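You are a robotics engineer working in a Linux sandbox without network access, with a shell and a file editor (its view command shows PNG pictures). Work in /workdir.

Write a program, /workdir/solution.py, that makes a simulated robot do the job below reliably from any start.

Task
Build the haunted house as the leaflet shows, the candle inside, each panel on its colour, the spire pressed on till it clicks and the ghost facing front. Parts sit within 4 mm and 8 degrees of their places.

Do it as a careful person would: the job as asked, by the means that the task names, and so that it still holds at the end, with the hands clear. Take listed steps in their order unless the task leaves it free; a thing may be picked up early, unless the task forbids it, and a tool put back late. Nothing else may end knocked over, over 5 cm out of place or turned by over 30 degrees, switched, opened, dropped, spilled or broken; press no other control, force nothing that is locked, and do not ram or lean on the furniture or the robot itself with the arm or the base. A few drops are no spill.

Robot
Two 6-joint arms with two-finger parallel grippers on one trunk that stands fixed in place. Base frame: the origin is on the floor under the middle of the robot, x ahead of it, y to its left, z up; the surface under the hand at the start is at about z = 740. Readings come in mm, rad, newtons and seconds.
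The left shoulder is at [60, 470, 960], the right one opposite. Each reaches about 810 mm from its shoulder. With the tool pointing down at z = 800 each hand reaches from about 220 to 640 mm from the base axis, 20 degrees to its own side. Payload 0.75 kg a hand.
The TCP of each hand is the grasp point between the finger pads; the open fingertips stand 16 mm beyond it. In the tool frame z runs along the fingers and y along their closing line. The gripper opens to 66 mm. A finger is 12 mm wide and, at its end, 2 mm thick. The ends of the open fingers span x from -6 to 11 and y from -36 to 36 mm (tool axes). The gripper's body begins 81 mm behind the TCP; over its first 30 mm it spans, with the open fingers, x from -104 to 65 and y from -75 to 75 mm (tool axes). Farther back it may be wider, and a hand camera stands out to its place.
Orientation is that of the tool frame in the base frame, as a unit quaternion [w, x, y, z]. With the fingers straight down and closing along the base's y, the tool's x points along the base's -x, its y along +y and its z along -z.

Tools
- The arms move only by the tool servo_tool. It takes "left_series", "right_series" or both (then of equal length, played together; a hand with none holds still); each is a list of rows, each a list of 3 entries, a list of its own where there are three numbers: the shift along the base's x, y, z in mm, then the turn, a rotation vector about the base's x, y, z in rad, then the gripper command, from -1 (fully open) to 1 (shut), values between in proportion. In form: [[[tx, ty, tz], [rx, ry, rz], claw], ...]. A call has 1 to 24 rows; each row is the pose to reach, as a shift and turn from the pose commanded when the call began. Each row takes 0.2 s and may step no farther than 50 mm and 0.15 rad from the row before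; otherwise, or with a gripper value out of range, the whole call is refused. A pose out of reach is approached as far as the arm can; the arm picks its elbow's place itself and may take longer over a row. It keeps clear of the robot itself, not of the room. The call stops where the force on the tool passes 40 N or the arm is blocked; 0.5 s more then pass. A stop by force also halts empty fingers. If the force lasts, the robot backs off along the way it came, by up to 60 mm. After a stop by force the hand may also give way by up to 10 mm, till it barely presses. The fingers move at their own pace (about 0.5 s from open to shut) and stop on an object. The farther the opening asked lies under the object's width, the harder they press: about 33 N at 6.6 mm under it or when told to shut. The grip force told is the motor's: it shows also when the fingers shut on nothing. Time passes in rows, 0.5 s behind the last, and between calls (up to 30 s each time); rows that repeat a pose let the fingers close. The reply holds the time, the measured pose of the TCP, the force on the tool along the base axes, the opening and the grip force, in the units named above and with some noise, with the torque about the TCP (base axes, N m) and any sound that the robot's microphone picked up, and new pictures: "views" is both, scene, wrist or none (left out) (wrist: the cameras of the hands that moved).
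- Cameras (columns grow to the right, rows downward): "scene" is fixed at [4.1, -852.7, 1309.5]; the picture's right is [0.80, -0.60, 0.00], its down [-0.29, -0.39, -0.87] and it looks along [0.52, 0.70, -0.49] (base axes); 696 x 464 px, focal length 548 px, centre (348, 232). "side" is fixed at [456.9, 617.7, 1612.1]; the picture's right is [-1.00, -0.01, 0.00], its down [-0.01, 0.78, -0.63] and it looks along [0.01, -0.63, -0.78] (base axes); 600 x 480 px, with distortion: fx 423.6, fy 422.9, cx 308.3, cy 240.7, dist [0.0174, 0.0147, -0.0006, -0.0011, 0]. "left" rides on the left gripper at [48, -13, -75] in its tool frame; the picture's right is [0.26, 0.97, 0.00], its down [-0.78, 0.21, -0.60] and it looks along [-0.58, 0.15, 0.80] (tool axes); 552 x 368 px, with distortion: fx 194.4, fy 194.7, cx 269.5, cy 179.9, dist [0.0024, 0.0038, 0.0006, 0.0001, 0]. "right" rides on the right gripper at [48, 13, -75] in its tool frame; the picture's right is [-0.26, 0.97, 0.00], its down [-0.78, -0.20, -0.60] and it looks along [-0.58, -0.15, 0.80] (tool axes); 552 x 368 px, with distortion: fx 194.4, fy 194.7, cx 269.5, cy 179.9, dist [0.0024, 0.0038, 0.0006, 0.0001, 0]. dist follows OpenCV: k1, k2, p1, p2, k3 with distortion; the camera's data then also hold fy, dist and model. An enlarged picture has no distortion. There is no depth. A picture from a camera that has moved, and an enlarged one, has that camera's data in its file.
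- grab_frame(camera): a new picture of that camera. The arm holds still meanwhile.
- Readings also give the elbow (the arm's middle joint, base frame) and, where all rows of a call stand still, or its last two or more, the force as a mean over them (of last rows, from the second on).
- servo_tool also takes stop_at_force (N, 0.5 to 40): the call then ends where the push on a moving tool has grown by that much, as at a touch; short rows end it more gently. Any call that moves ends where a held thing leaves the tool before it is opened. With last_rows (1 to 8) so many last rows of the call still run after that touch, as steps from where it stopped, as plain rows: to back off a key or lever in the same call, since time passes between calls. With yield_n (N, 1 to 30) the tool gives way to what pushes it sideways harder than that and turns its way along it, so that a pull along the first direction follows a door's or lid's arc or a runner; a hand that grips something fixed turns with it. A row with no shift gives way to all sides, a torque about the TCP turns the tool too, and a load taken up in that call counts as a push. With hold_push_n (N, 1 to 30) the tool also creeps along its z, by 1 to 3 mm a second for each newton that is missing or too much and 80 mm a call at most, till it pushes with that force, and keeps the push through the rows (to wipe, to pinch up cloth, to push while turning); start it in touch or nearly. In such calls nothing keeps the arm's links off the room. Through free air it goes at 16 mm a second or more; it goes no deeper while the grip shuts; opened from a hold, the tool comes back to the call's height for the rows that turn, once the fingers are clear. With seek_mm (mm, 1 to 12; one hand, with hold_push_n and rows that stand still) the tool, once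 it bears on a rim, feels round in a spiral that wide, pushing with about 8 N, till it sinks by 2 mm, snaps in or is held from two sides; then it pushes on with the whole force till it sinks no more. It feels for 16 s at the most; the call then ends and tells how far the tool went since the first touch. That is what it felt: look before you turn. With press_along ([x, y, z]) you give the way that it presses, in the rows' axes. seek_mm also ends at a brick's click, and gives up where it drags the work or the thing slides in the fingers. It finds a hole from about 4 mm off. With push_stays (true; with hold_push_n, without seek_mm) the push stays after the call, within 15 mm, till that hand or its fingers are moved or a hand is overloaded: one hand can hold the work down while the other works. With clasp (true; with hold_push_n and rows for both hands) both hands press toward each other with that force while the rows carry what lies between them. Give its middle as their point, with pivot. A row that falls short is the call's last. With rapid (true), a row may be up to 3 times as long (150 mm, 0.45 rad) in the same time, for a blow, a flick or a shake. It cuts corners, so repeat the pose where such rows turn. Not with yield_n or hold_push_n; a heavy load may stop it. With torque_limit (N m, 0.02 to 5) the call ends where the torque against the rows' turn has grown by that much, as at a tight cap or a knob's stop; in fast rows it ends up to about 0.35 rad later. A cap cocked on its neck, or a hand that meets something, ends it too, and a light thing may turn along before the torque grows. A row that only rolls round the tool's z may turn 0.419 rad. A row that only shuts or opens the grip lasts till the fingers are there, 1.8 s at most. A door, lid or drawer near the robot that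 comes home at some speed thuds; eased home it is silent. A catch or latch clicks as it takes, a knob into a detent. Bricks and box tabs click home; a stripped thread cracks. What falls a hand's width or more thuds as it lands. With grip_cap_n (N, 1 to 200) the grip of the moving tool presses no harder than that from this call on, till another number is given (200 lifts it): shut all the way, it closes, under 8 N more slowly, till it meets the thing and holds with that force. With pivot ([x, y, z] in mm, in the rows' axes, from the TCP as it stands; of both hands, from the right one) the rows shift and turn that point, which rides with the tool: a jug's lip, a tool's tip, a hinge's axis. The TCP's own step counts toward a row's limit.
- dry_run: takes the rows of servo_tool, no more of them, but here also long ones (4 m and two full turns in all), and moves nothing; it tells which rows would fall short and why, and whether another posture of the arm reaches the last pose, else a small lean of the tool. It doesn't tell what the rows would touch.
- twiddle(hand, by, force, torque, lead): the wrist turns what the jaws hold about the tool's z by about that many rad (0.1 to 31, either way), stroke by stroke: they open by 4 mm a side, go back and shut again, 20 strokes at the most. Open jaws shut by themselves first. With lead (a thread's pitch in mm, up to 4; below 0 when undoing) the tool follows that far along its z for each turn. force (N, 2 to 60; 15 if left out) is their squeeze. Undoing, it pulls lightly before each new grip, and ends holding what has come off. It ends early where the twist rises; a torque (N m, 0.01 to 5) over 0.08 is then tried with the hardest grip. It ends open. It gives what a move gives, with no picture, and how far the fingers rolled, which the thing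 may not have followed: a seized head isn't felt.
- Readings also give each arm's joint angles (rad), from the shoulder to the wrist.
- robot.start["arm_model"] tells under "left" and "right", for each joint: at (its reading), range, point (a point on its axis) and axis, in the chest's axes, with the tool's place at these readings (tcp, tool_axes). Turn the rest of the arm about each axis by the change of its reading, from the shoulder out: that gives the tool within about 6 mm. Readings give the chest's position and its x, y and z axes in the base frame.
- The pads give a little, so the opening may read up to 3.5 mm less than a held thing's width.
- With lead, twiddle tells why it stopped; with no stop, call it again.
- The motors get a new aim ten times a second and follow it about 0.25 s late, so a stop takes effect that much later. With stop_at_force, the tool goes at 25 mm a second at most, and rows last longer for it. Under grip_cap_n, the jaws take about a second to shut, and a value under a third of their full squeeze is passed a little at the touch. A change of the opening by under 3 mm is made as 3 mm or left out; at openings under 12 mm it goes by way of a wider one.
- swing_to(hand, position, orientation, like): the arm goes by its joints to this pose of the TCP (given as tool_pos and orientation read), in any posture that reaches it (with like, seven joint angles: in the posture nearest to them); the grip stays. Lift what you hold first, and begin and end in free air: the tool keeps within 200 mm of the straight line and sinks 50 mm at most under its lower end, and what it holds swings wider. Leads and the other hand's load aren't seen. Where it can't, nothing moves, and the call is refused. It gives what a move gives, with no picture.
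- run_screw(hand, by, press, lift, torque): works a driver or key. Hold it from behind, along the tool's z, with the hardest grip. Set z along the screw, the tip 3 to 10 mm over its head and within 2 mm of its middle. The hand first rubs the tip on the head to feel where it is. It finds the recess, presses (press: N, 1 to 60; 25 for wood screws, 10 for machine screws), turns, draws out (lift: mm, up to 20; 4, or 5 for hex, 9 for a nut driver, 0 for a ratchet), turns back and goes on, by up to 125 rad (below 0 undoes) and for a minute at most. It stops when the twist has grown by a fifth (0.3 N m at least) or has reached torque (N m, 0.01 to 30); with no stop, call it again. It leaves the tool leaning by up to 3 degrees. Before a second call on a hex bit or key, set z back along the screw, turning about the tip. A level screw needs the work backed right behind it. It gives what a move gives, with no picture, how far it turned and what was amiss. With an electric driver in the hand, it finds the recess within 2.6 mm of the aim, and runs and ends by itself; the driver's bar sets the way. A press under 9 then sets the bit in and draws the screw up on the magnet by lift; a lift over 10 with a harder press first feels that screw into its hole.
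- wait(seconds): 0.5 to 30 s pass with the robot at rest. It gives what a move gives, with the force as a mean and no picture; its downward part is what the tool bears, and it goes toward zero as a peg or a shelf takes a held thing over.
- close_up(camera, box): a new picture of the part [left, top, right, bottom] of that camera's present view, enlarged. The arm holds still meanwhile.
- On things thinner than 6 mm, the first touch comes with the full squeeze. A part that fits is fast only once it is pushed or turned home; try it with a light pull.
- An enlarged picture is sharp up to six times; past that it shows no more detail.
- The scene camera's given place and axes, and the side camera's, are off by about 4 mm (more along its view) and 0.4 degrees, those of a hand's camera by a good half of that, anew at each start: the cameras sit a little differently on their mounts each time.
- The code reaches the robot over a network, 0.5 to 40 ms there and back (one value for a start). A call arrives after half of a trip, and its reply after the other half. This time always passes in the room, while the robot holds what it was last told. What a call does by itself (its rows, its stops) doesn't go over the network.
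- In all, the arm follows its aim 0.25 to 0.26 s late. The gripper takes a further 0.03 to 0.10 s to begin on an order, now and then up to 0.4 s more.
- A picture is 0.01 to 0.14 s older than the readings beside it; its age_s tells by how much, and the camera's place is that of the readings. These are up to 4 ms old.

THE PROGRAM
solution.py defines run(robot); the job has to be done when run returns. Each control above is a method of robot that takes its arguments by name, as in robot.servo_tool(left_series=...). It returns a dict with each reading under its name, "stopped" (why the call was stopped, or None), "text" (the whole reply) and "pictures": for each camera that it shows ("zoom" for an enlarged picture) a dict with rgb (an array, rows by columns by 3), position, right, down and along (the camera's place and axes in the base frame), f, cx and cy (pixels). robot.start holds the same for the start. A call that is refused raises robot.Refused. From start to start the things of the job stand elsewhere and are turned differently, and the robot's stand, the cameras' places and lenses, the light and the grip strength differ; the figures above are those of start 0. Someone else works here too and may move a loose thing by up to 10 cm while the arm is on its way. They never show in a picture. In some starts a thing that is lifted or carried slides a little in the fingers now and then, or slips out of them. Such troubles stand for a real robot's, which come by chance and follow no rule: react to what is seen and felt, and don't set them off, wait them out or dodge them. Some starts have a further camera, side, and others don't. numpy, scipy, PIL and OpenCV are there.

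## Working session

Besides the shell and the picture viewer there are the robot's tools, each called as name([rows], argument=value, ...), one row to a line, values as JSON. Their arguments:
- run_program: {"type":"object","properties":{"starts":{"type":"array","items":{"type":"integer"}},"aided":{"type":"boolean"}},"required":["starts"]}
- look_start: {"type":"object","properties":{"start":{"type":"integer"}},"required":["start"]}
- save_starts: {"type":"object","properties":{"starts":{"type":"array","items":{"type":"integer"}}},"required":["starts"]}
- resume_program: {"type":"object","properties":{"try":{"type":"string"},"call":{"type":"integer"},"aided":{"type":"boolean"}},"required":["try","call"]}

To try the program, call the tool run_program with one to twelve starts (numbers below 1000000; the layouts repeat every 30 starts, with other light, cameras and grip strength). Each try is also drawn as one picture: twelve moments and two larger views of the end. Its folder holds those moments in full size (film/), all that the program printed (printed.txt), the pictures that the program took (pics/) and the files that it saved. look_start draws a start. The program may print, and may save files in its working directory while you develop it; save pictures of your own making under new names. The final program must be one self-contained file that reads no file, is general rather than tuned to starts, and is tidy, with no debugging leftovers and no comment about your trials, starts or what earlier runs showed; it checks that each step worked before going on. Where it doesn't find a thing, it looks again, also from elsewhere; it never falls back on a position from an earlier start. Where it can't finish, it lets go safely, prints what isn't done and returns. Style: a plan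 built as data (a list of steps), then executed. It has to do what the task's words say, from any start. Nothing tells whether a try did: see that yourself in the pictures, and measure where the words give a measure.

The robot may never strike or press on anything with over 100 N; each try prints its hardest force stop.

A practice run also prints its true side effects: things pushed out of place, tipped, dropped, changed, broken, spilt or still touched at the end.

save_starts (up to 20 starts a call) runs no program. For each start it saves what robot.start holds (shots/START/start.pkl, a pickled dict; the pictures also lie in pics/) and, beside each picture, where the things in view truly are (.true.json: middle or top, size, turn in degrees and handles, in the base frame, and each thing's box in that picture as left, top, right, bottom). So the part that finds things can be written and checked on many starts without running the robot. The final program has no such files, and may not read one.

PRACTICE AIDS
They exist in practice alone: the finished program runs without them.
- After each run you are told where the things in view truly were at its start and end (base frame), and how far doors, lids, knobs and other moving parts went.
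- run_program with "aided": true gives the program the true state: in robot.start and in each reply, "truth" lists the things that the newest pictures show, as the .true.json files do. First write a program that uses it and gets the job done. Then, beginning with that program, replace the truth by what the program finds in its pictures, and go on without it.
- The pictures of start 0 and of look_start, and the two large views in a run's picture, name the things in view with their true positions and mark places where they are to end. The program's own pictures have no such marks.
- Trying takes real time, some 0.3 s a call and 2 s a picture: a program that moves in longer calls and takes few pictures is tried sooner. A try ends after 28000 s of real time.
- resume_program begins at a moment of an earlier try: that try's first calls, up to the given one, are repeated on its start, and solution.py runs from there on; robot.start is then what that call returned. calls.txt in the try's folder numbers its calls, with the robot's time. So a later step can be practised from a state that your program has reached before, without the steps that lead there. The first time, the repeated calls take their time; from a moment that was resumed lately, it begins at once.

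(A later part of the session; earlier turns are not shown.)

View /workdir/v/a.png

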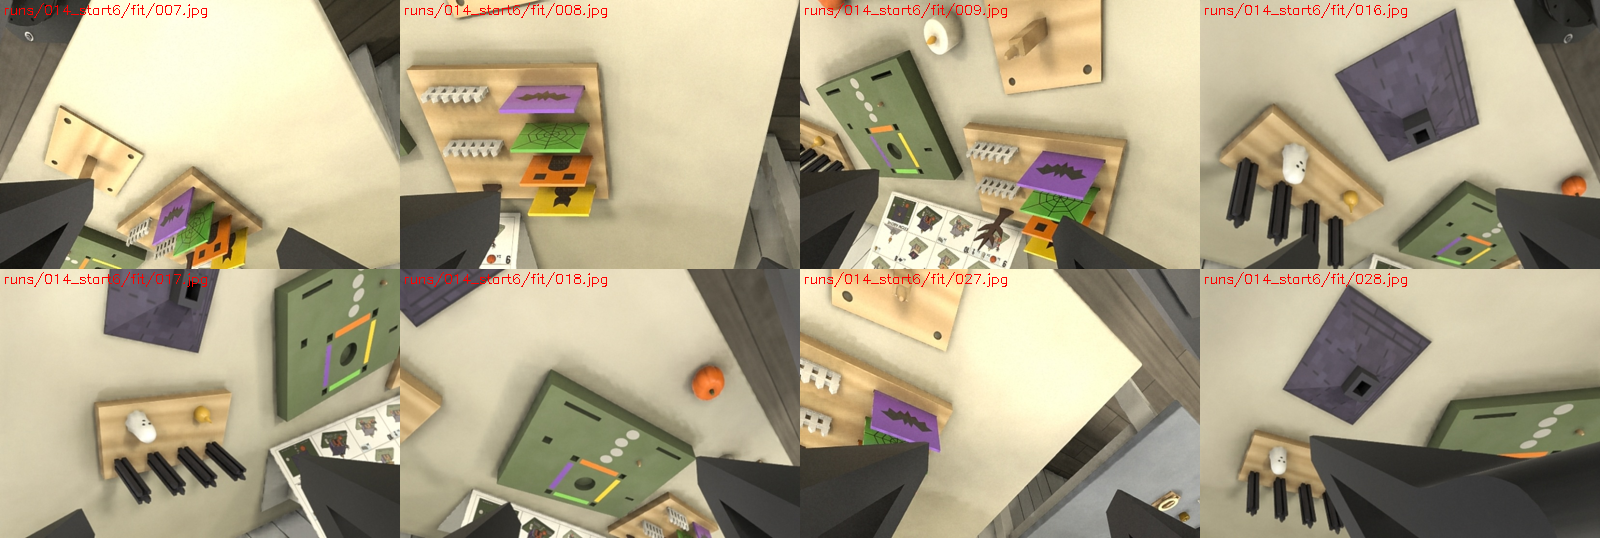

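```bash
cd /workdir && wc -l src/*.py dev/*.py && cat src/a_math.py
```

```text
   224 src/a_math.py
   196 src/b_models.py
   359 src/c_world.py
   248 src/d_see.py
   121 src/e_scene.py
   143 src/f_move.py
   282 src/g_find.py
     3 dev/core.py
    39 dev/dbg.py
    19 dev/fake.py
    34 dev/hooks.py
    23 dev/lay.py
    13 dev/mont.py
    16 dev/plot.py
    34 dev/rect.py
    16 dev/t1.py
    23 dev/t10.py
    46 dev/t11.py
    17 dev/t12.py
    18 dev/t13.py
    31 dev/t14.py
    34 dev/t15.py
    19 dev/t16.py
     7 dev/t17.py
    24 dev/t18.py
    37 dev/t19.py
    10 dev/t2.py
     5 dev/t20.py
    64 dev/t3.py
    31 dev/t4.py
    17 dev/t5.py
     6 dev/t6.py
     9 dev/t7.py
    29 dev/t8.py
    33 dev/t9.py
    67 dev/xl.py
  2297 total
"""Builds the haunted house kit with two soft arms and their hand cameras.

Every thing is modelled as convex solids. Their outlines are fitted to the hand cameras' pictures,
and one Kalman filter holds the things' poses together with the arms' calibration. The job itself
is the list PLAN at the end of this file. Lengths are in mm, angles in rad unless named degrees.
"""
import functools
import itertools
from dataclasses import dataclass

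import cv2
import numpy as np
from scipy.spatial import ConvexHull
from scipy.spatial.transform import Rotation

DEG = np.pi / 180
UP = np.array([0.0, 0.0, 1.0])


class Trouble(Exception):
    """A step did not work out."""


# ---------------------------------------------------------------- poses

def rot_x(a):
    c, s = np.cos(a), np.sin(a)
    return np.array([[1, 0, 0], [0, c, -s], [0, s, c]])


def rot_y(a):
    c, s = np.cos(a), np.sin(a)
    return np.array([[c, 0, s], [0, 1, 0], [-s, 0, c]])


def rot_z(a):
    c, s = np.cos(a), np.sin(a)
    return np.array([[c, -s, 0], [s, c, 0], [0, 0, 1]])


def rotation(vector):
    return cv2.Rodrigues(np.asarray(vector, float))[0]


def rotvec(R):
    return Rotation.from_matrix(R).as_rotvec()


def pose(p=(0, 0, 0), R=np.eye(3)):
    T = np.eye(4)
    T[:3, :3], T[:3, 3] = R, p
    return T


def flat_pose(x, y, z, yaw=0.0):
    return pose((x, y, z), rot_z(yaw))


def flat_poses(places, yaws):
    T = np.tile(np.eye(4), (len(places), 1, 1))
    T[:, :3, 3] = places
    T[:, 0, 0] = T[:, 1, 1] = np.cos(yaws)
    T[:, 1, 0], T[:, 0, 1] = np.sin(yaws), -np.sin(yaws)
    return T


def inverse(T):
    return pose(-T[:3, :3].T @ T[:3, 3], T[:3, :3].T)


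def apply(T, points):
    return np.asarray(points) @ T[:3, :3].T + T[:3, 3]


def raised(T, height):
    return pose(height * UP) @ T


def yaw_of(T):
    return np.arctan2(T[1, 0], T[0, 0])


def from_twist(x):
    return pose(x[:3], rotation(x[3:]))


def to_twist(T):
    return np.r_[T[:3, 3], rotvec(T[:3, :3])]


def gap(A, B):
    """The shift and the turn from pose A to pose B, in the axes they are given in."""
    return np.r_[B[:3, 3] - A[:3, 3], rotvec(B[:3, :3] @ A[:3, :3].T)]


def between(A, B, share):
    x = gap(A, B) * share
    return pose(A[:3, 3] + x[:3], rotation(x[3:]) @ A[:3, :3])


def adjoint(T):
    """Maps a twist in the frame T to the frame that T is given in."""
    A = np.zeros((6, 6))
    A[:3, :3] = A[3:, 3:] = T[:3, :3]
    A[:3, 3:] = np.cross(T[:3, 3], T[:3, :3].T).T
    return A


def unit(v):
    return v / (np.linalg.norm(v, axis=-1, keepdims=True) + 1e-12)


def norm(v):
    return float(np.linalg.norm(v))


def spread(shift, lift, tilt, turn):
    """Standard deviations of a pose: sideways and upward in mm, tilt and turn in degrees."""
    return np.array([shift, shift, lift, tilt * DEG, tilt * DEG, turn * DEG])


def turned_cover(T, deviations):
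    """The covariance, in the frame T, of deviations that are given in the axes that T is given in."""
    A = adjoint(pose(R=T[:3, :3].T))
    return A @ np.diag(np.square(deviations)) @ A.T


def tool_axes(heading, tilt):
    """The tool pointing down, then tilted so that its fingers lean towards the heading."""
    return rot_z(heading) @ rot_y(np.pi - tilt)


# ---------------------------------------------------------------- solids

BLACK_LEVEL = 14.0


def log_colour(rgb):
    return np.log(np.asarray(rgb, float) + BLACK_LEVEL)


class Solid:
    """A convex piece of a thing, with its colour; without one it only hides and obstructs."""

    def __init__(self, points, colour=None, sharp=True):
        points = np.asarray(points, float)
        hull = ConvexHull(points)
        faces = hull.equations
        self.planes = faces[np.unique(faces.round(5), axis=0, return_index=True)[1]]
        self.corners = points[hull.vertices]
        self.middle, self.half = (self.corners.min(0) + self.corners.max(0)) / 2, np.ptp(self.corners, axis=0) / 2
        self.radius = np.linalg.norm(self.corners - self.middle, axis=1).max()
        self.colour = None if colour is None else log_colour(colour)
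        self.sharp = sharp
        ends, normals = [], []
        for i, triangle in enumerate(hull.simplices):
            for k, j in enumerate(hull.neighbors[i]):
                if j > i and faces[i, :3] @ faces[j, :3] < 0.99999:
                    ends.append(points[np.delete(triangle, k)])
                    normals.append(faces[[i, j], :3])
        self.ends, self.normals = np.array(ends), np.array(normals)
        self.triangles, self.triangle_normals = points[hull.simplices], faces[:, :3]

    def distance(self, points):
        """How far the points lie outside at the least; negative inside."""
        return (points @ self.planes[:, :3].T + self.planes[:, 3]).max(-1)

    def ridges(self, spacing):
        """The corners, and points along the sharp edges."""
        sharp = (self.normals[:, 0] * self.normals[:, 1]).sum(1) < 0.85
        return np.concatenate([self.corners] + [np.linspace(a, b, int(norm(b - a) / spacing) + 2) for a, b in self.ends[sharp]])

    def hit(self, eye, rays):
        """The distance along each ray to this solid (inf for a miss), and the normal there."""
        slope = rays @ self.planes[:, :3].T
        reach = -(self.planes[:, :3] @ eye + self.planes[:, 3]) / np.where(slope == 0, 1e-12, slope)
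        entries = np.where(slope < 0, reach, -np.inf)
        enter, leave = entries.max(1), np.where(slope >= 0, reach, np.inf).min(1)
        return (np.where((enter < leave) & (leave > 0), np.maximum(enter, 0), np.inf),
                self.planes[entries.argmax(1), :3])


def block(size, z0, z1, colour=None, at=(0, 0), sharp=True):
    return loft([(z0, *size), (z1, *size)], colour, at, sharp)


def loft(sections, colour=None, at=(0, 0), sharp=True):
    """The hull of rectangles (z, length, width)."""
    return Solid([(at[0] + i * a / 2, at[1] + j * b / 2, z)
                  for z, a, b in sections for i in (-1, 1) for j in (-1, 1)], colour, sharp)


def lathe(rings, colour=None, at=(0, 0), squash=1.0, sides=24, sharp=True):
    """The hull of circles (z, radius)."""
    turns = np.arange(sides) * 2 * np.pi / sides
    grow = 2 / (1 + np.cos(np.pi / sides))
    return Solid([(at[0] + r * grow * np.cos(t), at[1] + squash * r * grow * np.sin(t), z)
                  for z, r in rings for t in turns], colour, sharp)


def slab(outline, thickness, colour=None, y=0.0, sharp=True):
    """An upright board with this outline (x, z)."""
    return Solid([(x, y + j * thickness / 2, z) for x, z in outline for j in (-1, 1)], colour, sharp)


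def skin(solids, spacing):
    """Points spread over the outside of the solids, with their normals and their solids' numbers."""
    points, normals, owners = [], [], []
    random = np.random.default_rng(0)
    for k, solid in enumerate(solids):
        a, b, c = solid.triangles.transpose(1, 0, 2)
        area = np.linalg.norm(np.cross(b - a, c - a), axis=1) / 2
        count = max(4, int(area.sum() / spacing ** 2))
        pick = np.searchsorted(area.cumsum(), (np.arange(count) + 0.5) / count * area.sum())
        weights = random.dirichlet(np.ones(3), count)
        p, n = np.einsum('ij,ijk->ik', weights, solid.triangles[pick]), solid.triangle_normals[pick]
        outside = np.ones(count, bool)
        for other in solids:
            if other is not solid:
                outside &= other.distance(p + 0.01 * n) > 0
        points.append(p[outside])
        normals.append(n[outside])
        owners.append(np.full(outside.sum(), k))
    return np.concatenate(points), np.concatenate(normals), np.concatenate(owners)
```

```bash
cd /workdir && cat src/b_models.py
```

```text
# ---------------------------------------------------------------- the kit

TABLE_Z, BOARD_Z, LAWN_Z = 740.0, 760.0, 770.0
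TABLE = (185, 176, 145)
LAWN, HOLE, STONE, WOOD = (112, 121, 82), (32, 33, 23), (192, 185, 162), (192, 161, 110)
ORANGE, GREEN, YELLOW, PURPLE = (232, 133, 48), (125, 185, 78), (238, 203, 55), (155, 106, 175)
BLACK, SLATE, BARK, WHITE = (62, 59, 55), (86, 79, 86), (106, 82, 64), (233, 226, 197)
GOLD, RIND, WAX, FLAME = (223, 174, 70), (235, 115, 42), (226, 220, 189), (255, 205, 90)


@dataclass(eq=False)
class Model:
    """A thing's shape, with z up from the plane that it sits on when it is in its place."""
    solids: list
    turns: int = 1          # in how many turns about z it looks the same; 0 if it is round
    entry: float = 0.0      # how far it goes down from the first touch until it sits
    grasps: list = ()
    leans: tuple = (0,)     # by how many degrees about its x it is tipped when it rests on a flat top

    def __post_init__(self):
        self.corners = np.concatenate([solid.corners for solid in self.solids])
        self.low, self.high = self.corners.min(0), self.corners.max(0)
        self.middle = (self.low + self.high) / 2
        self.radius = np.linalg.norm(self.corners - self.middle, axis=1).max()

    def cloud(self):
        cloud = np.concatenate([skin(self.solids, 7)[0]] + [solid.ridges(3.5) for solid in self.solids])
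        return cloud[np.unique(np.round(cloud / 3), axis=0, return_index=True)[1]]

    def rests(self):
        """Its poses at rest on the plane z = 0, with its middle over the origin."""
        turned = [pose(R=rot_x(lean * DEG)) @ pose(-self.middle) for lean in self.leans]
        return [raised(T, -apply(T, self.corners)[:, 2].min()) for T in turned]

    def alike(self, T):
        """The poses in which it looks as it does in this one."""
        count = self.turns or 18
        return np.array([T @ flat_pose(0, 0, 0, 2 * np.pi * k / count) for k in range(count)])


@dataclass
class Grasp:
    pose: np.ndarray        # of the tool, in the thing's frame
    width: float
    cost: float


def grasps(spots, width, headings, tilts, cost=0.0):
    """Grasps with the pads on these spots (x, z), the fingers closing level and across the heading."""
    found = []
    for (x, z), heading, tilt in itertools.product(spots, headings, tilts):
        R = tool_axes(heading * DEG, tilt * DEG)
        found.append(Grasp(pose(np.array([x, 0, z]) - R @ PAD, R), width, cost + 0.3 * (tilt < -5)))
    return found


PAD = np.array([2.5, 0.0, 7.0])
QUARTERS, HALVES, AROUND = range(0, 360, 90), (0, 180), range(0, 360, 20)
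TILTS = range(-70, 71, 10)


def tenon(length, width, depth, colour, chamfer=2.0):
    return loft([(-depth, length - 2 * chamfer, width - 2 * chamfer), (3 - depth, length, width), (0, length, width)], colour)


def holes(size, places, z=0.0):
    return [block(size, z - 1, z + 0.02, HOLE, at) for at in places]


def base_model():
    solids = [block((280, 220), -30, 0, LAWN), lathe([(-1, 19.8), (0.02, 19.8)], (57, 61, 42), (0, 40), sides=32),
              lathe([(0, 3), (9, 3), (13, 1.5)], (173, 150, 100), (-50, -56), sides=12, sharp=False)]
    solids += holes((12.8, 12.8), [(-50, -10), (50, -10), (-50, 90), (50, 90), (106, -25.6)])
    solids += holes((20.8, 6.8), [(-108, 40)]) + holes((56.8, 6.8), [(-85, -95), (85, -95)])
    solids += [block((76, 10), -1, 0.3, ORANGE, (0, -10)), block((76, 10), -1, 0.3, GREEN, (0, 90)),
               block((10, 76), -1, 0.3, YELLOW, (-50, 40)), block((10, 76), -1, 0.3, PURPLE, (50, 40))]
    solids += [lathe([(-1, 11), (0.3, 11)], STONE, at, squash=8.5 / 11)
               for at in ((3, -34.5), (-3, -55.5), (3, -76.5), (-3, -97.5))]
    return Model(solids)


def candle_model():
    return Model([lathe([(0, 17), (2, 19), (34.5, 19), (36, 17.5)], WAX, sides=32),
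                  lathe([(36, 2.1), (42, 4.2), (50, 2.4), (55, 0.4)], FLAME, sides=12)],
                 0, 8, grasps([(0, 25)], 38, AROUND, TILTS))


def post_model():
    return Model([block((20, 20), 0, 100, BLACK), tenon(12, 12, 13, BLACK),
                  lathe([(100, 4), (106, 4), (113, 1.9)], BLACK, sides=16)],
                 4, 13, grasps([(0, 76)], 20, QUARTERS, TILTS))


def panel_model(colour):
    return Model([loft([(0, 85, 2), (3, 89, 4), (99, 89, 4)], colour)],
                 2, 100, grasps([(0, 83)], 4, HALVES, TILTS) + grasps([(-16, 85), (16, 85)], 4, HALVES, TILTS, 0.2))


def ceiling_model():
    solids = [block((130, 130), 0, 5, WOOD), loft([(5, 16, 16), (63, 16, 16), (69, 10.2, 10.2)], WOOD),
              lathe([(69, 3.9), (83, 3.9), (88, 2)], WOOD, sides=16)]
    solids += [lathe([(4, 5), (5.02, 5)], (95, 80, 60), (x, y), sides=16) for x in (-50, 50) for y in (-50, 50)]
    return Model(solids, 4, 13, grasps([(0, 42)], 16, QUARTERS, TILTS))


def roof_model():
    return Model([loft([(0, 148, 148), (46, 32, 32)], SLATE), block((32, 32), 46, 70, BLACK)] + holes((16.8, 16.8), [(0, 0)], 70),
                 4, 83, grasps([(0, 59)], 32, QUARTERS, TILTS))


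def spire_model():
    return Model([lathe([(0, 11.7), (14.5, 12), (18, 9.5), (22.5, 3.7)], GOLD), lathe([(22.5, 3.7), (40, 1.2)], GOLD, sides=12)],
                 0, 13, grasps([(0, 12.5)], 24, AROUND, TILTS))


def pumpkin_model():
    body = [(0, 12), (1.5, 15), (7, 18.7), (13, 20.3), (20, 20.3), (27, 18.7), (31.5, 15), (33, 11)]
    return Model([lathe(body, RIND), lathe([(33, 2.9), (40, 2)], (60, 65, 35), sides=8)],
                 0, 13, grasps([(0, 17)], 41, AROUND, TILTS))


FACE = np.array([(-4.5, -12.6, 39), (4.5, -12.6, 39), (0, -14.0, 29)])


def ghost_model(faced):
    """With its face and its square foot, or round while it is not known where the face is."""
    solids = [lathe([(22, 14.2), (35, 13.7), (42, 12.7), (48, 11), (52.5, 6.5), (54, 3)], WHITE),
              lathe([(0, 16.3), (22, 14.2)], WHITE, sharp=False)]
    if faced:
        dot = lathe([(-2, 2.3), (0.8, 2.3)], sides=12).corners
        solids += [tenon(12, 12, 12, WHITE)] + [Solid(apply(pose(at, rot_x(np.pi / 2)), dot), HOLE) for at in FACE]
    else:
        solids += [lathe([(-12, 5), (0, 7)], WHITE, sides=12, sharp=False)]
    return Model(solids, int(faced), 12, grasps([(0, 28)], 28, AROUND, range(-130, 131, 10)), (0, 97))


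def tree_model():
    outlines = [[(-15.8, 0), (15.8, 0), (7, 20.5), (-7, 20.5)], [(-7, 20.5), (7, 20.5), (4.3, 80), (-4.3, 80)],
                [(-4.3, 80), (4.3, 80), (0, 115)]]
    for branch in ([(5.9, 44.5), (18.6, 52), (26.7, 71.5), (5.4, 55)], [(4.8, 69.5), (14.5, 76.5), (20.3, 96), (4.3, 80)]):
        outlines += [branch, [(-x, z) for x, z in branch]]
    return Model([slab(outline, 6, BARK) for outline in outlines] + [tenon(20, 6, 13, BARK, 1.5)], 2, 13,
                 grasps([(0, 52), (0, 77)], 6, HALVES, TILTS) + grasps([(0, 33)], 13, (90, 270), (50, 60, 70), 0.5))


def fence_model():
    solids = [block((80, 6), 0, 5, WHITE), block((80, 6), 20.5, 25.5, WHITE), tenon(56, 6, 13, WHITE, 1.5)]
    solids += [loft([(0, 8.2, 5.4), (33, 8.2, 5.4), (40, 0.4, 0.4)], WHITE, (x, 0)) for x in (np.arange(6) - 2.5) * 13.9]
    return Model(solids, 2, 13, grasps([(0, 23)], 6, HALVES, TILTS) + grasps([(-21, 23), (21, 23)], 6, HALVES, TILTS, 0.3))


def post_rack_model():
    return Model([block((230, 120), -20, 0, WOOD, (0, -35))] + holes((12.8, 12.8), [(x, 0) for x in (-87, -29, 29, 87)] + [(57, -67)]))


def panel_rack_model():
    return Model([block((248, 190), -20, 0, WOOD)] + holes((89.8, 4.8), [(-62, y) for y in (-72, -24, 24, 72)])
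                 + holes((56.8, 6.8), [(62, -72), (62, 0)]) + holes((20.8, 6.8), [(62, 72)]))


def kit():
    post, fence = post_model(), fence_model()
    return {'base': base_model(), 'post rack': post_rack_model(), 'panel rack': panel_rack_model(),
            'post 1': post, 'post 2': post, 'post 3': post, 'post 4': post, 'fence 1': fence, 'fence 2': fence,
            'yellow panel': panel_model(YELLOW), 'green panel': panel_model(GREEN),
            'orange panel': panel_model(ORANGE), 'purple panel': panel_model(PURPLE),
            'roof': roof_model(), 'ceiling': ceiling_model(), 'tree': tree_model(), 'spire': spire_model(),
            'pumpkin': pumpkin_model(), 'candle': candle_model(), 'ghost': ghost_model(False)}


RACKED = {
    'post rack': {**{f'post {k + 1}': (58 * k - 87, 0, 0) for k in range(4)}, 'spire': (-56, -68, 0)},
    'panel rack': {'purple panel': (-62, -72, -14), 'green panel': (-62, -24, -14), 'orange panel': (-62, 24, -14),
                   'yellow panel': (-62, 72, -14), 'fence 1': (62, -72, 0), 'fence 2': (62, 0, 0), 'tree': (62, 72, 0)}}
SPARE_HOLE = (57, -67, 0)


@functools.lru_cache(None)
def fingers_model(opening):
    sections = ((17, (-3, 8.5), 2), (-42, (-25, 30), 22), (-71, (-20, 24), 25))
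    return Model([Solid([(x, side * (opening / 2 + y), z) for z, xs, thickness in sections for x in xs for y in (0, thickness)])
                  for side in (-1, 1)])


@functools.lru_cache(None)
def hand_model(opening):
    boxes = [((-23, 16), (-76, 76), (-71, -96)), ((38, 66), (-26, 26), (-64, -91)),
             ((-105, -25), (-24, 24), (-93, -136)), ((-33, 33), (-33, 33), (-96, -230))]
    return Model(fingers_model(opening).solids + [Solid(list(itertools.product(*box))) for box in boxes])


FOREARM = Model([block((60, 60), 0, 300)])
```

```bash
cd /workdir && cat src/c_world.py
```

```text
# ---------------------------------------------------------------- what is known

class Belief:
    """One Kalman filter over the errors of all arms and things."""

    def __init__(self):
        self.cover = np.zeros((0, 0))
        self.members = []

    def enrol(self, member, deviations):
        n, k = len(self.cover), len(deviations)
        self.cover = np.pad(self.cover, (0, k))
        member.span = np.arange(n, n + k)
        self.members.append(member)
        self.loosen(member.span, np.diag(np.square(deviations)))

    def fade(self, span, keep):
        self.cover[span, :] *= keep
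        self.cover[:, span] *= keep

    def loosen(self, span, cover):
        self.cover[np.ix_(span, span)] += cover

    def correct(self, H, measured, information, noise):
        """Takes in a measured twist H x, known with this information and this further noise."""
        S = H @ self.cover @ H.T + noise
        weight = np.linalg.solve(np.eye(6) + information @ S, information)
        lever = self.cover @ H.T
        step = lever @ weight @ measured
        self.cover = self.cover - lever @ weight @ lever.T
        self.cover = (self.cover + self.cover.T) / 2 + np.diag((0.03 * step) ** 2)
        for member in self.members:
            member.absorb(step[member.span])


class Thing:
    """A rigid thing, posed relative to its holder: the room (None), another thing or an arm."""

    def __init__(self, belief, name, model):
        self.belief, self.name, self.model = belief, name, model
        self.holder, self.local, self.placed = None, np.eye(4), False
        belief.enrol(self, np.zeros(6))

    @property
    def pose(self):
        return self.local if self.holder is None else self.holder.pose @ self.local

    @property
    def found(self):
        return self.placed and (not isinstance(self.holder, Thing) or self.holder.found)

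    def put(self, holder, local, deviations):
        self.holder, self.local, self.placed = holder, local, True
        self.belief.fade(self.span, 0)
        self.loosen(deviations)

    def loosen(self, deviations):
        """Adds doubt about its pose, given in its holder's axes."""
        self.belief.loosen(self.span, turned_cover(self.local, deviations))

    def hand_to(self, holder, deviations):
        self.put(holder, self.pose if holder is None else inverse(holder.pose) @ self.pose, deviations)

    def absorb(self, step):
        self.local = self.local @ from_twist(step)

    def jacobian(self):
        """How the filter's errors move this thing, as twists in the base frame."""
        J = np.zeros((6, len(self.belief.cover))) if self.holder is None else self.holder.jacobian()
        J[:, self.span] = adjoint(self.pose)
        return J


# ---------------------------------------------------------------- the arms

class Chain:
    """An arm's nominal kinematics: waist, shoulder, elbow, forearm roll, wrist pitch and roll."""

    def __init__(self, model, chest):
        real = [0, 1, 3, 4, 5, 6]
        points, at = np.array(model['point']), np.array(model['at'])[real]
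        self.limits = np.array(model['range'])[real]
        self.shoulder = points[1] + chest
        self.sign = np.sign(model['axis'][0][2])
        self.upper = (rot_z(self.sign * at[0]) @ rot_y(at[1])).T @ (points[3] - points[1]) * [1, 0, 1]
        self.lean = np.arctan2(self.upper[0], self.upper[2])
        self.fore = norm(points[5] - points[3])
        self.hand = norm(np.array(model['tcp']) - points[5])

    def links(self, q):
        """The tool's pose, a point on each joint's axis with the axis, and the forearm's pose."""
        s = self.sign
        A = rot_z(s * q[0])
        elbow = self.shoulder + A @ rot_y(q[1]) @ self.upper
        B = A @ rot_y(q[1] + q[2])
        wrist = elbow + B[:, 2] * self.fore
        C = B @ rot_z(s * q[3])
        R = C @ rot_y(q[4]) @ rot_z(s * q[5])
        return (pose(wrist + R[:, 2] * self.hand, R),
                np.array([self.shoulder, self.shoulder, elbow, wrist, wrist, wrist]),
                np.array([s * UP, A[:, 1], A[:, 1], s * B[:, 2], C[:, 1], s * R[:, 2]]), pose(elbow, C))

    def forward(self, q):
        return self.links(q)[0]

    def jacobian(self, q, point):
        """The shift of a point that rides with the tool, and the tool's turn, for each joint."""
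        _, pivots, axes, _ = self.links(q)
        return np.c_[np.cross(axes, point - pivots), axes].T

    def angles(self, T):
        """The joint angles for tool poses, with the elbow up and the wrist bent forward."""
        w = T[..., :3, 3] - T[..., :3, 2] * self.hand - self.shoulder
        upper, s = norm(self.upper), self.sign
        bend = np.arccos(np.clip(((w * w).sum(-1) - upper ** 2 - self.fore ** 2) / (2 * upper * self.fore), -1, 1))
        heading = np.arctan2(w[..., 1], w[..., 0])
        pitch = (np.arctan2(np.hypot(w[..., 0], w[..., 1]), w[..., 2])
                 - np.arctan2(self.fore * np.sin(bend), upper + self.fore * np.cos(bend)))
        ch, sh, cp, sp = (f(a)[..., None] for a in (heading, pitch + bend) for f in (np.cos, np.sin))
        ahead = ch * T[..., 0, :3] + sh * T[..., 1, :3]
        x, y, z = cp * ahead - sp * T[..., 2, :3], ch * T[..., 1, :3] - sh * T[..., 0, :3], sp * ahead + cp * T[..., 2, :3]
        return np.stack([s * heading, pitch - self.lean, bend + self.lean, s * np.arctan2(y[..., 2], x[..., 2]),
                         np.arccos(np.clip(z[..., 2], -1, 1)), s * np.arctan2(z[..., 1], -z[..., 0])], -1)

    def strain(self, q):
        """How awkward postures are: stretched, near a singular wrist or twisted; inf beyond the limits."""
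        bend, pitch = q[..., 2] - self.lean, q[..., 4]
        allowed = ((q > self.limits[:, 0] + 0.1) & (q < self.limits[:, 1] - 0.1)).all(-1)
        allowed &= (bend > 0.2) & (pitch > 0.22) & (pitch < 1.85 + 0.4 * np.cos(q[..., 5]))
        cost = (np.maximum(0.8 - bend, 0) / 0.3) ** 2 + (np.maximum(0.7 - pitch, 0) / 0.3) ** 2
        return np.where(allowed, cost + 0.08 * q[..., 3] ** 2 + 0.04 * q[..., 5] ** 2, np.inf)

    def within(self, q):
        """The nearest posture that is not stretched, singular or at a limit."""
        low, high = self.limits.T + [[0.08], [-0.08]]
        low[2], low[4], high[4] = self.lean + 0.15, 0.2, 1.9 + 0.4 * np.cos(q[5])
        return np.clip(q, low, high)

    def weight(self, q):
        """Roughly the torque of the arm's own weight on each joint, in N m."""
        T, pivots, axes, _ = self.links(q)
        shoulder, elbow, wrist = pivots[1:4]
        masses = [(0.8, shoulder + 0.7 * (elbow - shoulder), 2), (0.73, elbow + 0.63 * (wrist - elbow), 4),
                  (0.9, apply(T, (-5, 0, -120)), 6)]
        torque = np.zeros(6)
        for mass, centre, joints in masses:
            arm = centre - pivots[:joints]
            torque[:joints] += 9.81e-3 * mass * (arm[:, 0] * axes[:joints, 1] - arm[:, 1] * axes[:joints, 0])
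        return torque


class Arm:
    """One arm: its readings, what it truly does, and moves that make up for its joints' friction."""

    ZERO, SAG, SLACK, STAND, MOUNT = (slice(k, k + 6) for k in range(0, 30, 6))
    SLACK_SIZE = np.array([1.2, 0.8, 0.8, 1.5, 1.5, 2.0]) * 1e-3
    STIFFNESS = np.array([100.0, 130.0, 110.0, 25.0, 25.0, 10.0])

    def __init__(self, robot, belief, side):
        self.robot, self.belief, self.side = robot, belief, side
        start = robot.start
        model = start['arm_model'][side]
        self.chain = Chain(model, np.array(start['chest position']))
        self.flank = np.sign(self.chain.shoulder[1])
        self.errors = np.zeros(30)
        belief.enrol(self, np.r_[np.array([1.2, 0.6, 0.6, 3, 3, 3]) * DEG, 0, 5e-4, 1e-3, 5e-3, 5e-3, 5e-3,
                                 self.SLACK_SIZE, spread(4, 3, 0.3, 0), spread(1.8, 1.8, 0.25, 0.25)])
        self.lens = start['pictures'][side]
        self.read(start)
        self.q = np.array(model['at'])[[0, 1, 3, 4, 5, 6]]
        self.mount = inverse(self.chain.forward(self.q)) @ camera_pose(self.lens)
        self.command = self.chain.forward(self.q)
        self.in_step = False
        self.band_shift = np.zeros((2, 6))
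        self.claw, self.held, self.stopped = -1.0, None, None
        self.balance = np.zeros(3)

    # what it truly does

    def read(self, reply):
        side = self.side
        self.opening, self.grip_force = reply[side + '_opening'], reply[side + '_grip_force']
        self.force = np.array(reply.get(side + '_mean force', reply[side + '_ft_force']))
        self.q = np.array(reply[side + '_joint angles'])[[0, 1, 3, 4, 5, 6]]
        self.refine(pose(reply[side + '_tool_pos'],
                         Rotation.from_quat(np.roll(reply[side + '_orientation'], -1)).as_matrix()), 1e-3)

    def refine(self, T, angle_noise):
        """Sharpens the rounded joint readings by the tool pose that was read with them."""
        scale = np.r_[[1 / 0.1] * 3, [1 / angle_noise] * 3]
        J = self.chain.jacobian(self.q, T[:3, 3]) * scale[:, None]
        miss = gap(self.chain.forward(self.q), T) * scale
        self.q = self.q + np.linalg.solve(J.T @ J + np.eye(6) / 1e-3 ** 2, J.T @ miss)

    def true_angles(self, q):
        e = self.errors
        return q + e[self.ZERO] + e[self.SLACK] + e[self.SAG] * self.chain.weight(q)

    def stand(self):
        return pose(self.chain.shoulder) @ from_twist(self.errors[self.STAND]) @ pose(-self.chain.shoulder)

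    def pose_at(self, q):
        return self.stand() @ self.chain.forward(self.true_angles(q))

    @property
    def pose(self):
        return self.pose_at(self.q)

    def body(self, q, opening=None):
        """The posed models of the hand and the forearm at these readings."""
        hand, _, _, forearm = self.chain.links(self.true_angles(q))
        stand = self.stand()
        return [(stand @ hand, hand_model(round(self.opening if opening is None else opening))), (stand @ forearm, FOREARM)]

    @property
    def eye(self):
        """The camera's true pose in the tool frame."""
        return self.mount @ from_twist(self.errors[self.MOUNT])

    def absorb(self, step):
        self.errors += step

    def jacobian(self, of_camera=False):
        J = np.zeros((6, len(self.belief.cover)))
        joints = self.chain.jacobian(self.true_angles(self.q), np.zeros(3))
        J[:, self.span] = np.c_[joints, joints * self.chain.weight(self.q), joints, adjoint(pose(self.chain.shoulder)),
                                adjoint(self.pose @ self.eye) * of_camera]
        return J

    def posture(self, T):
        """The readings at which the tool truly has this pose."""
        angles = self.chain.angles(inverse(self.stand()) @ T)
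        return 2 * angles - self.true_angles(angles)

    def strain(self, poses):
        return self.chain.strain(self.chain.angles(inverse(self.stand()) @ poses) - self.errors[self.ZERO])

    # moving

    def band(self, q):
        """How far each joint reads off its command while it rises (row 0) and falls (row 1)."""
        w = self.chain.weight(q)
        return self.band_shift + 1e-3 * np.array([[-2.5, -2 + 1.1 * w[1], -6, -3 + 8 * w[3], -4 + 8 * w[4], -4],
                                                  [2.5, 6 + 4.9 * w[1], 12, 3 + 8 * w[3], 6 + 8 * w[4], 4]])

    def lag(self):
        """How far each joint reads off its command now."""
        J = self.chain.jacobian(self.q, self.command[:3, 3])
        scale = np.r_[1, 1, 1, 200, 200, 200]
        lag = np.zeros(6)
        for _ in range(3):
            miss = gap(self.command, self.chain.forward(self.q - lag)) * scale
            lag += np.linalg.solve((J.T * scale ** 2) @ J + 25 * np.eye(6), (J.T * scale) @ miss)
        return lag

    def moved(self, reply):
        before = self.q
        self.read(reply)
        keep = np.exp(-np.abs(self.q - before).max() / 0.15) * 0.9
        span = self.span[self.SLACK]
        self.errors[self.SLACK] *= keep
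        self.belief.fade(span, keep)
        self.belief.loosen(span, np.diag(self.SLACK_SIZE ** 2 * (1 - keep ** 2)))
        self.stopped, self.text = reply['stopped'], reply['text']
        if self.stopped:
            self.in_step = False

    def get_in_step(self):
        """Rows count from the commanded pose, which a stop leaves unknown; a swing on the spot sets it anew."""
        T = self.chain.forward(self.q - self.band(self.q).mean(0))
        try:
            reply = self.robot.swing_to(hand=self.side, position=T[:3, 3].tolist(), like=np.insert(self.q, 2, 0).tolist(),
                                        orientation=np.roll(Rotation.from_matrix(T[:3, :3]).as_quat(), 1).tolist())
        except self.robot.Refused:
            return
        self.command, self.in_step = T, True
        self.moved(reply)

    def play(self, commands, claws=None, **options):
        """Sends commanded tool poses as rows; False if the robot stopped them."""
        claws = [self.claw] * len(commands) if claws is None else claws
        rows, last = [], self.command
        for T, claw in zip(commands, claws):
            x = gap(last, T)
            parts = int(max(norm(x[:3]) / 48, norm(x[3:]) / 0.14)) + 1
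            rows += [(between(last, T, (k + 1) / parts), claw) for k in range(parts)]
            last = T
        for first in range(0, len(rows), 24):
            series = [[*np.reshape(gap(self.command, T), (2, 3)).tolist(), float(claw)] for T, claw in rows[first:first + 24]]
            reply = self.robot.servo_tool(**{self.side + '_series': series}, **options)
            self.command, self.claw = rows[first:first + 24][-1]
            self.moved(reply)
            if self.stopped:
                return False
        return True

    def follow(self, path, free=True, push=np.zeros(3), rest=1):
        """Leads the joints through these readings, each one ahead by its friction and by a push."""
        lag = self.lag()
        if not self.in_step:
            band = self.band(self.q)
            lag = np.clip(lag, band[0], band[1]) if free else lag
            self.command = self.chain.forward(self.q - lag)
        path = np.array([self.q] + list(path))
        ways, commands = np.zeros(6), []
        for k in range(1, len(path)):
            ahead = path[min(k + 2, len(path) - 1)] - path[k - 1]
            ways = np.where(np.abs(ahead) > 6e-4, np.sign(ahead), ways)
            band = self.band(path[k])
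            wanted = np.where(ways > 0, band[0], np.where(ways < 0, band[1], np.clip(lag, band[0], band[1])))
            if k == 1 and np.abs(wanted - lag).max() > 8e-3:
                commands.append(self.chain.forward(path[0] - lag - 0.9 * (wanted - lag)))
            lag = wanted
            give = self.chain.jacobian(path[k], self.chain.forward(path[k])[:3, 3])[:3].T @ push / 1e3 / self.STIFFNESS
            commands.append(self.chain.forward(path[k] - lag + give))
        done = self.play(commands + commands[-1:] * rest)
        if done and free:
            slid = (self.q - path[0]) * ways > 1.5e-3
            miss = np.clip(self.q - path[-1], -0.006, 0.006)
            for row, way in enumerate((1, -1)):
                stuck = (ways == way) & ~slid & (miss * way < -1.5e-3)
                self.band_shift[row] += 0.5 * miss * ((ways == way) & slid | stuck)
        return done

    def line(self, goal, step, start=None):
        """Readings along the straight line to a true pose, or None where it can't be followed."""
        q = self.q if start is None else start
        origin = self.pose_at(q)
        x = gap(origin, goal)
        count = int(max(norm(x[:3]), norm(x[3:]) * 250) / step) + 1
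        path = []
        for k in range(count):
            last, q = q, self.posture(between(origin, goal, (k + 1) / count))
            if q[2] < self.chain.lean + 0.05 or np.abs(q - last).max() > 0.5:
                return None
            path.append(q)
        return path

    def glide(self, goal, step=12.0, **options):
        path = self.line(goal, step)
        if path is None:
            raise Trouble(f'the {self.side} arm cannot follow its line')
        return self.follow(path, **options)

    def settle(self, goal, point=np.zeros(3), sideways=0.5, upward=1.5, tries=5):
        """Corrects until a point of the tool is this near its aim; True if it got there."""
        for attempt in range(tries + 1):
            miss = apply(goal, point) - apply(self.pose, point)
            if norm(miss[:2]) < sideways and abs(miss[2]) < upward and norm(gap(self.pose, goal)[3:]) < 0.012:
                return True
            if attempt < tries:
                self.glide(goal)
        return False

    def fingers(self, opening, rows=2):
        claw = float(np.clip(1 - opening / 33, -1, 1))
        self.play([self.command] * rows, [claw] * rows)
```

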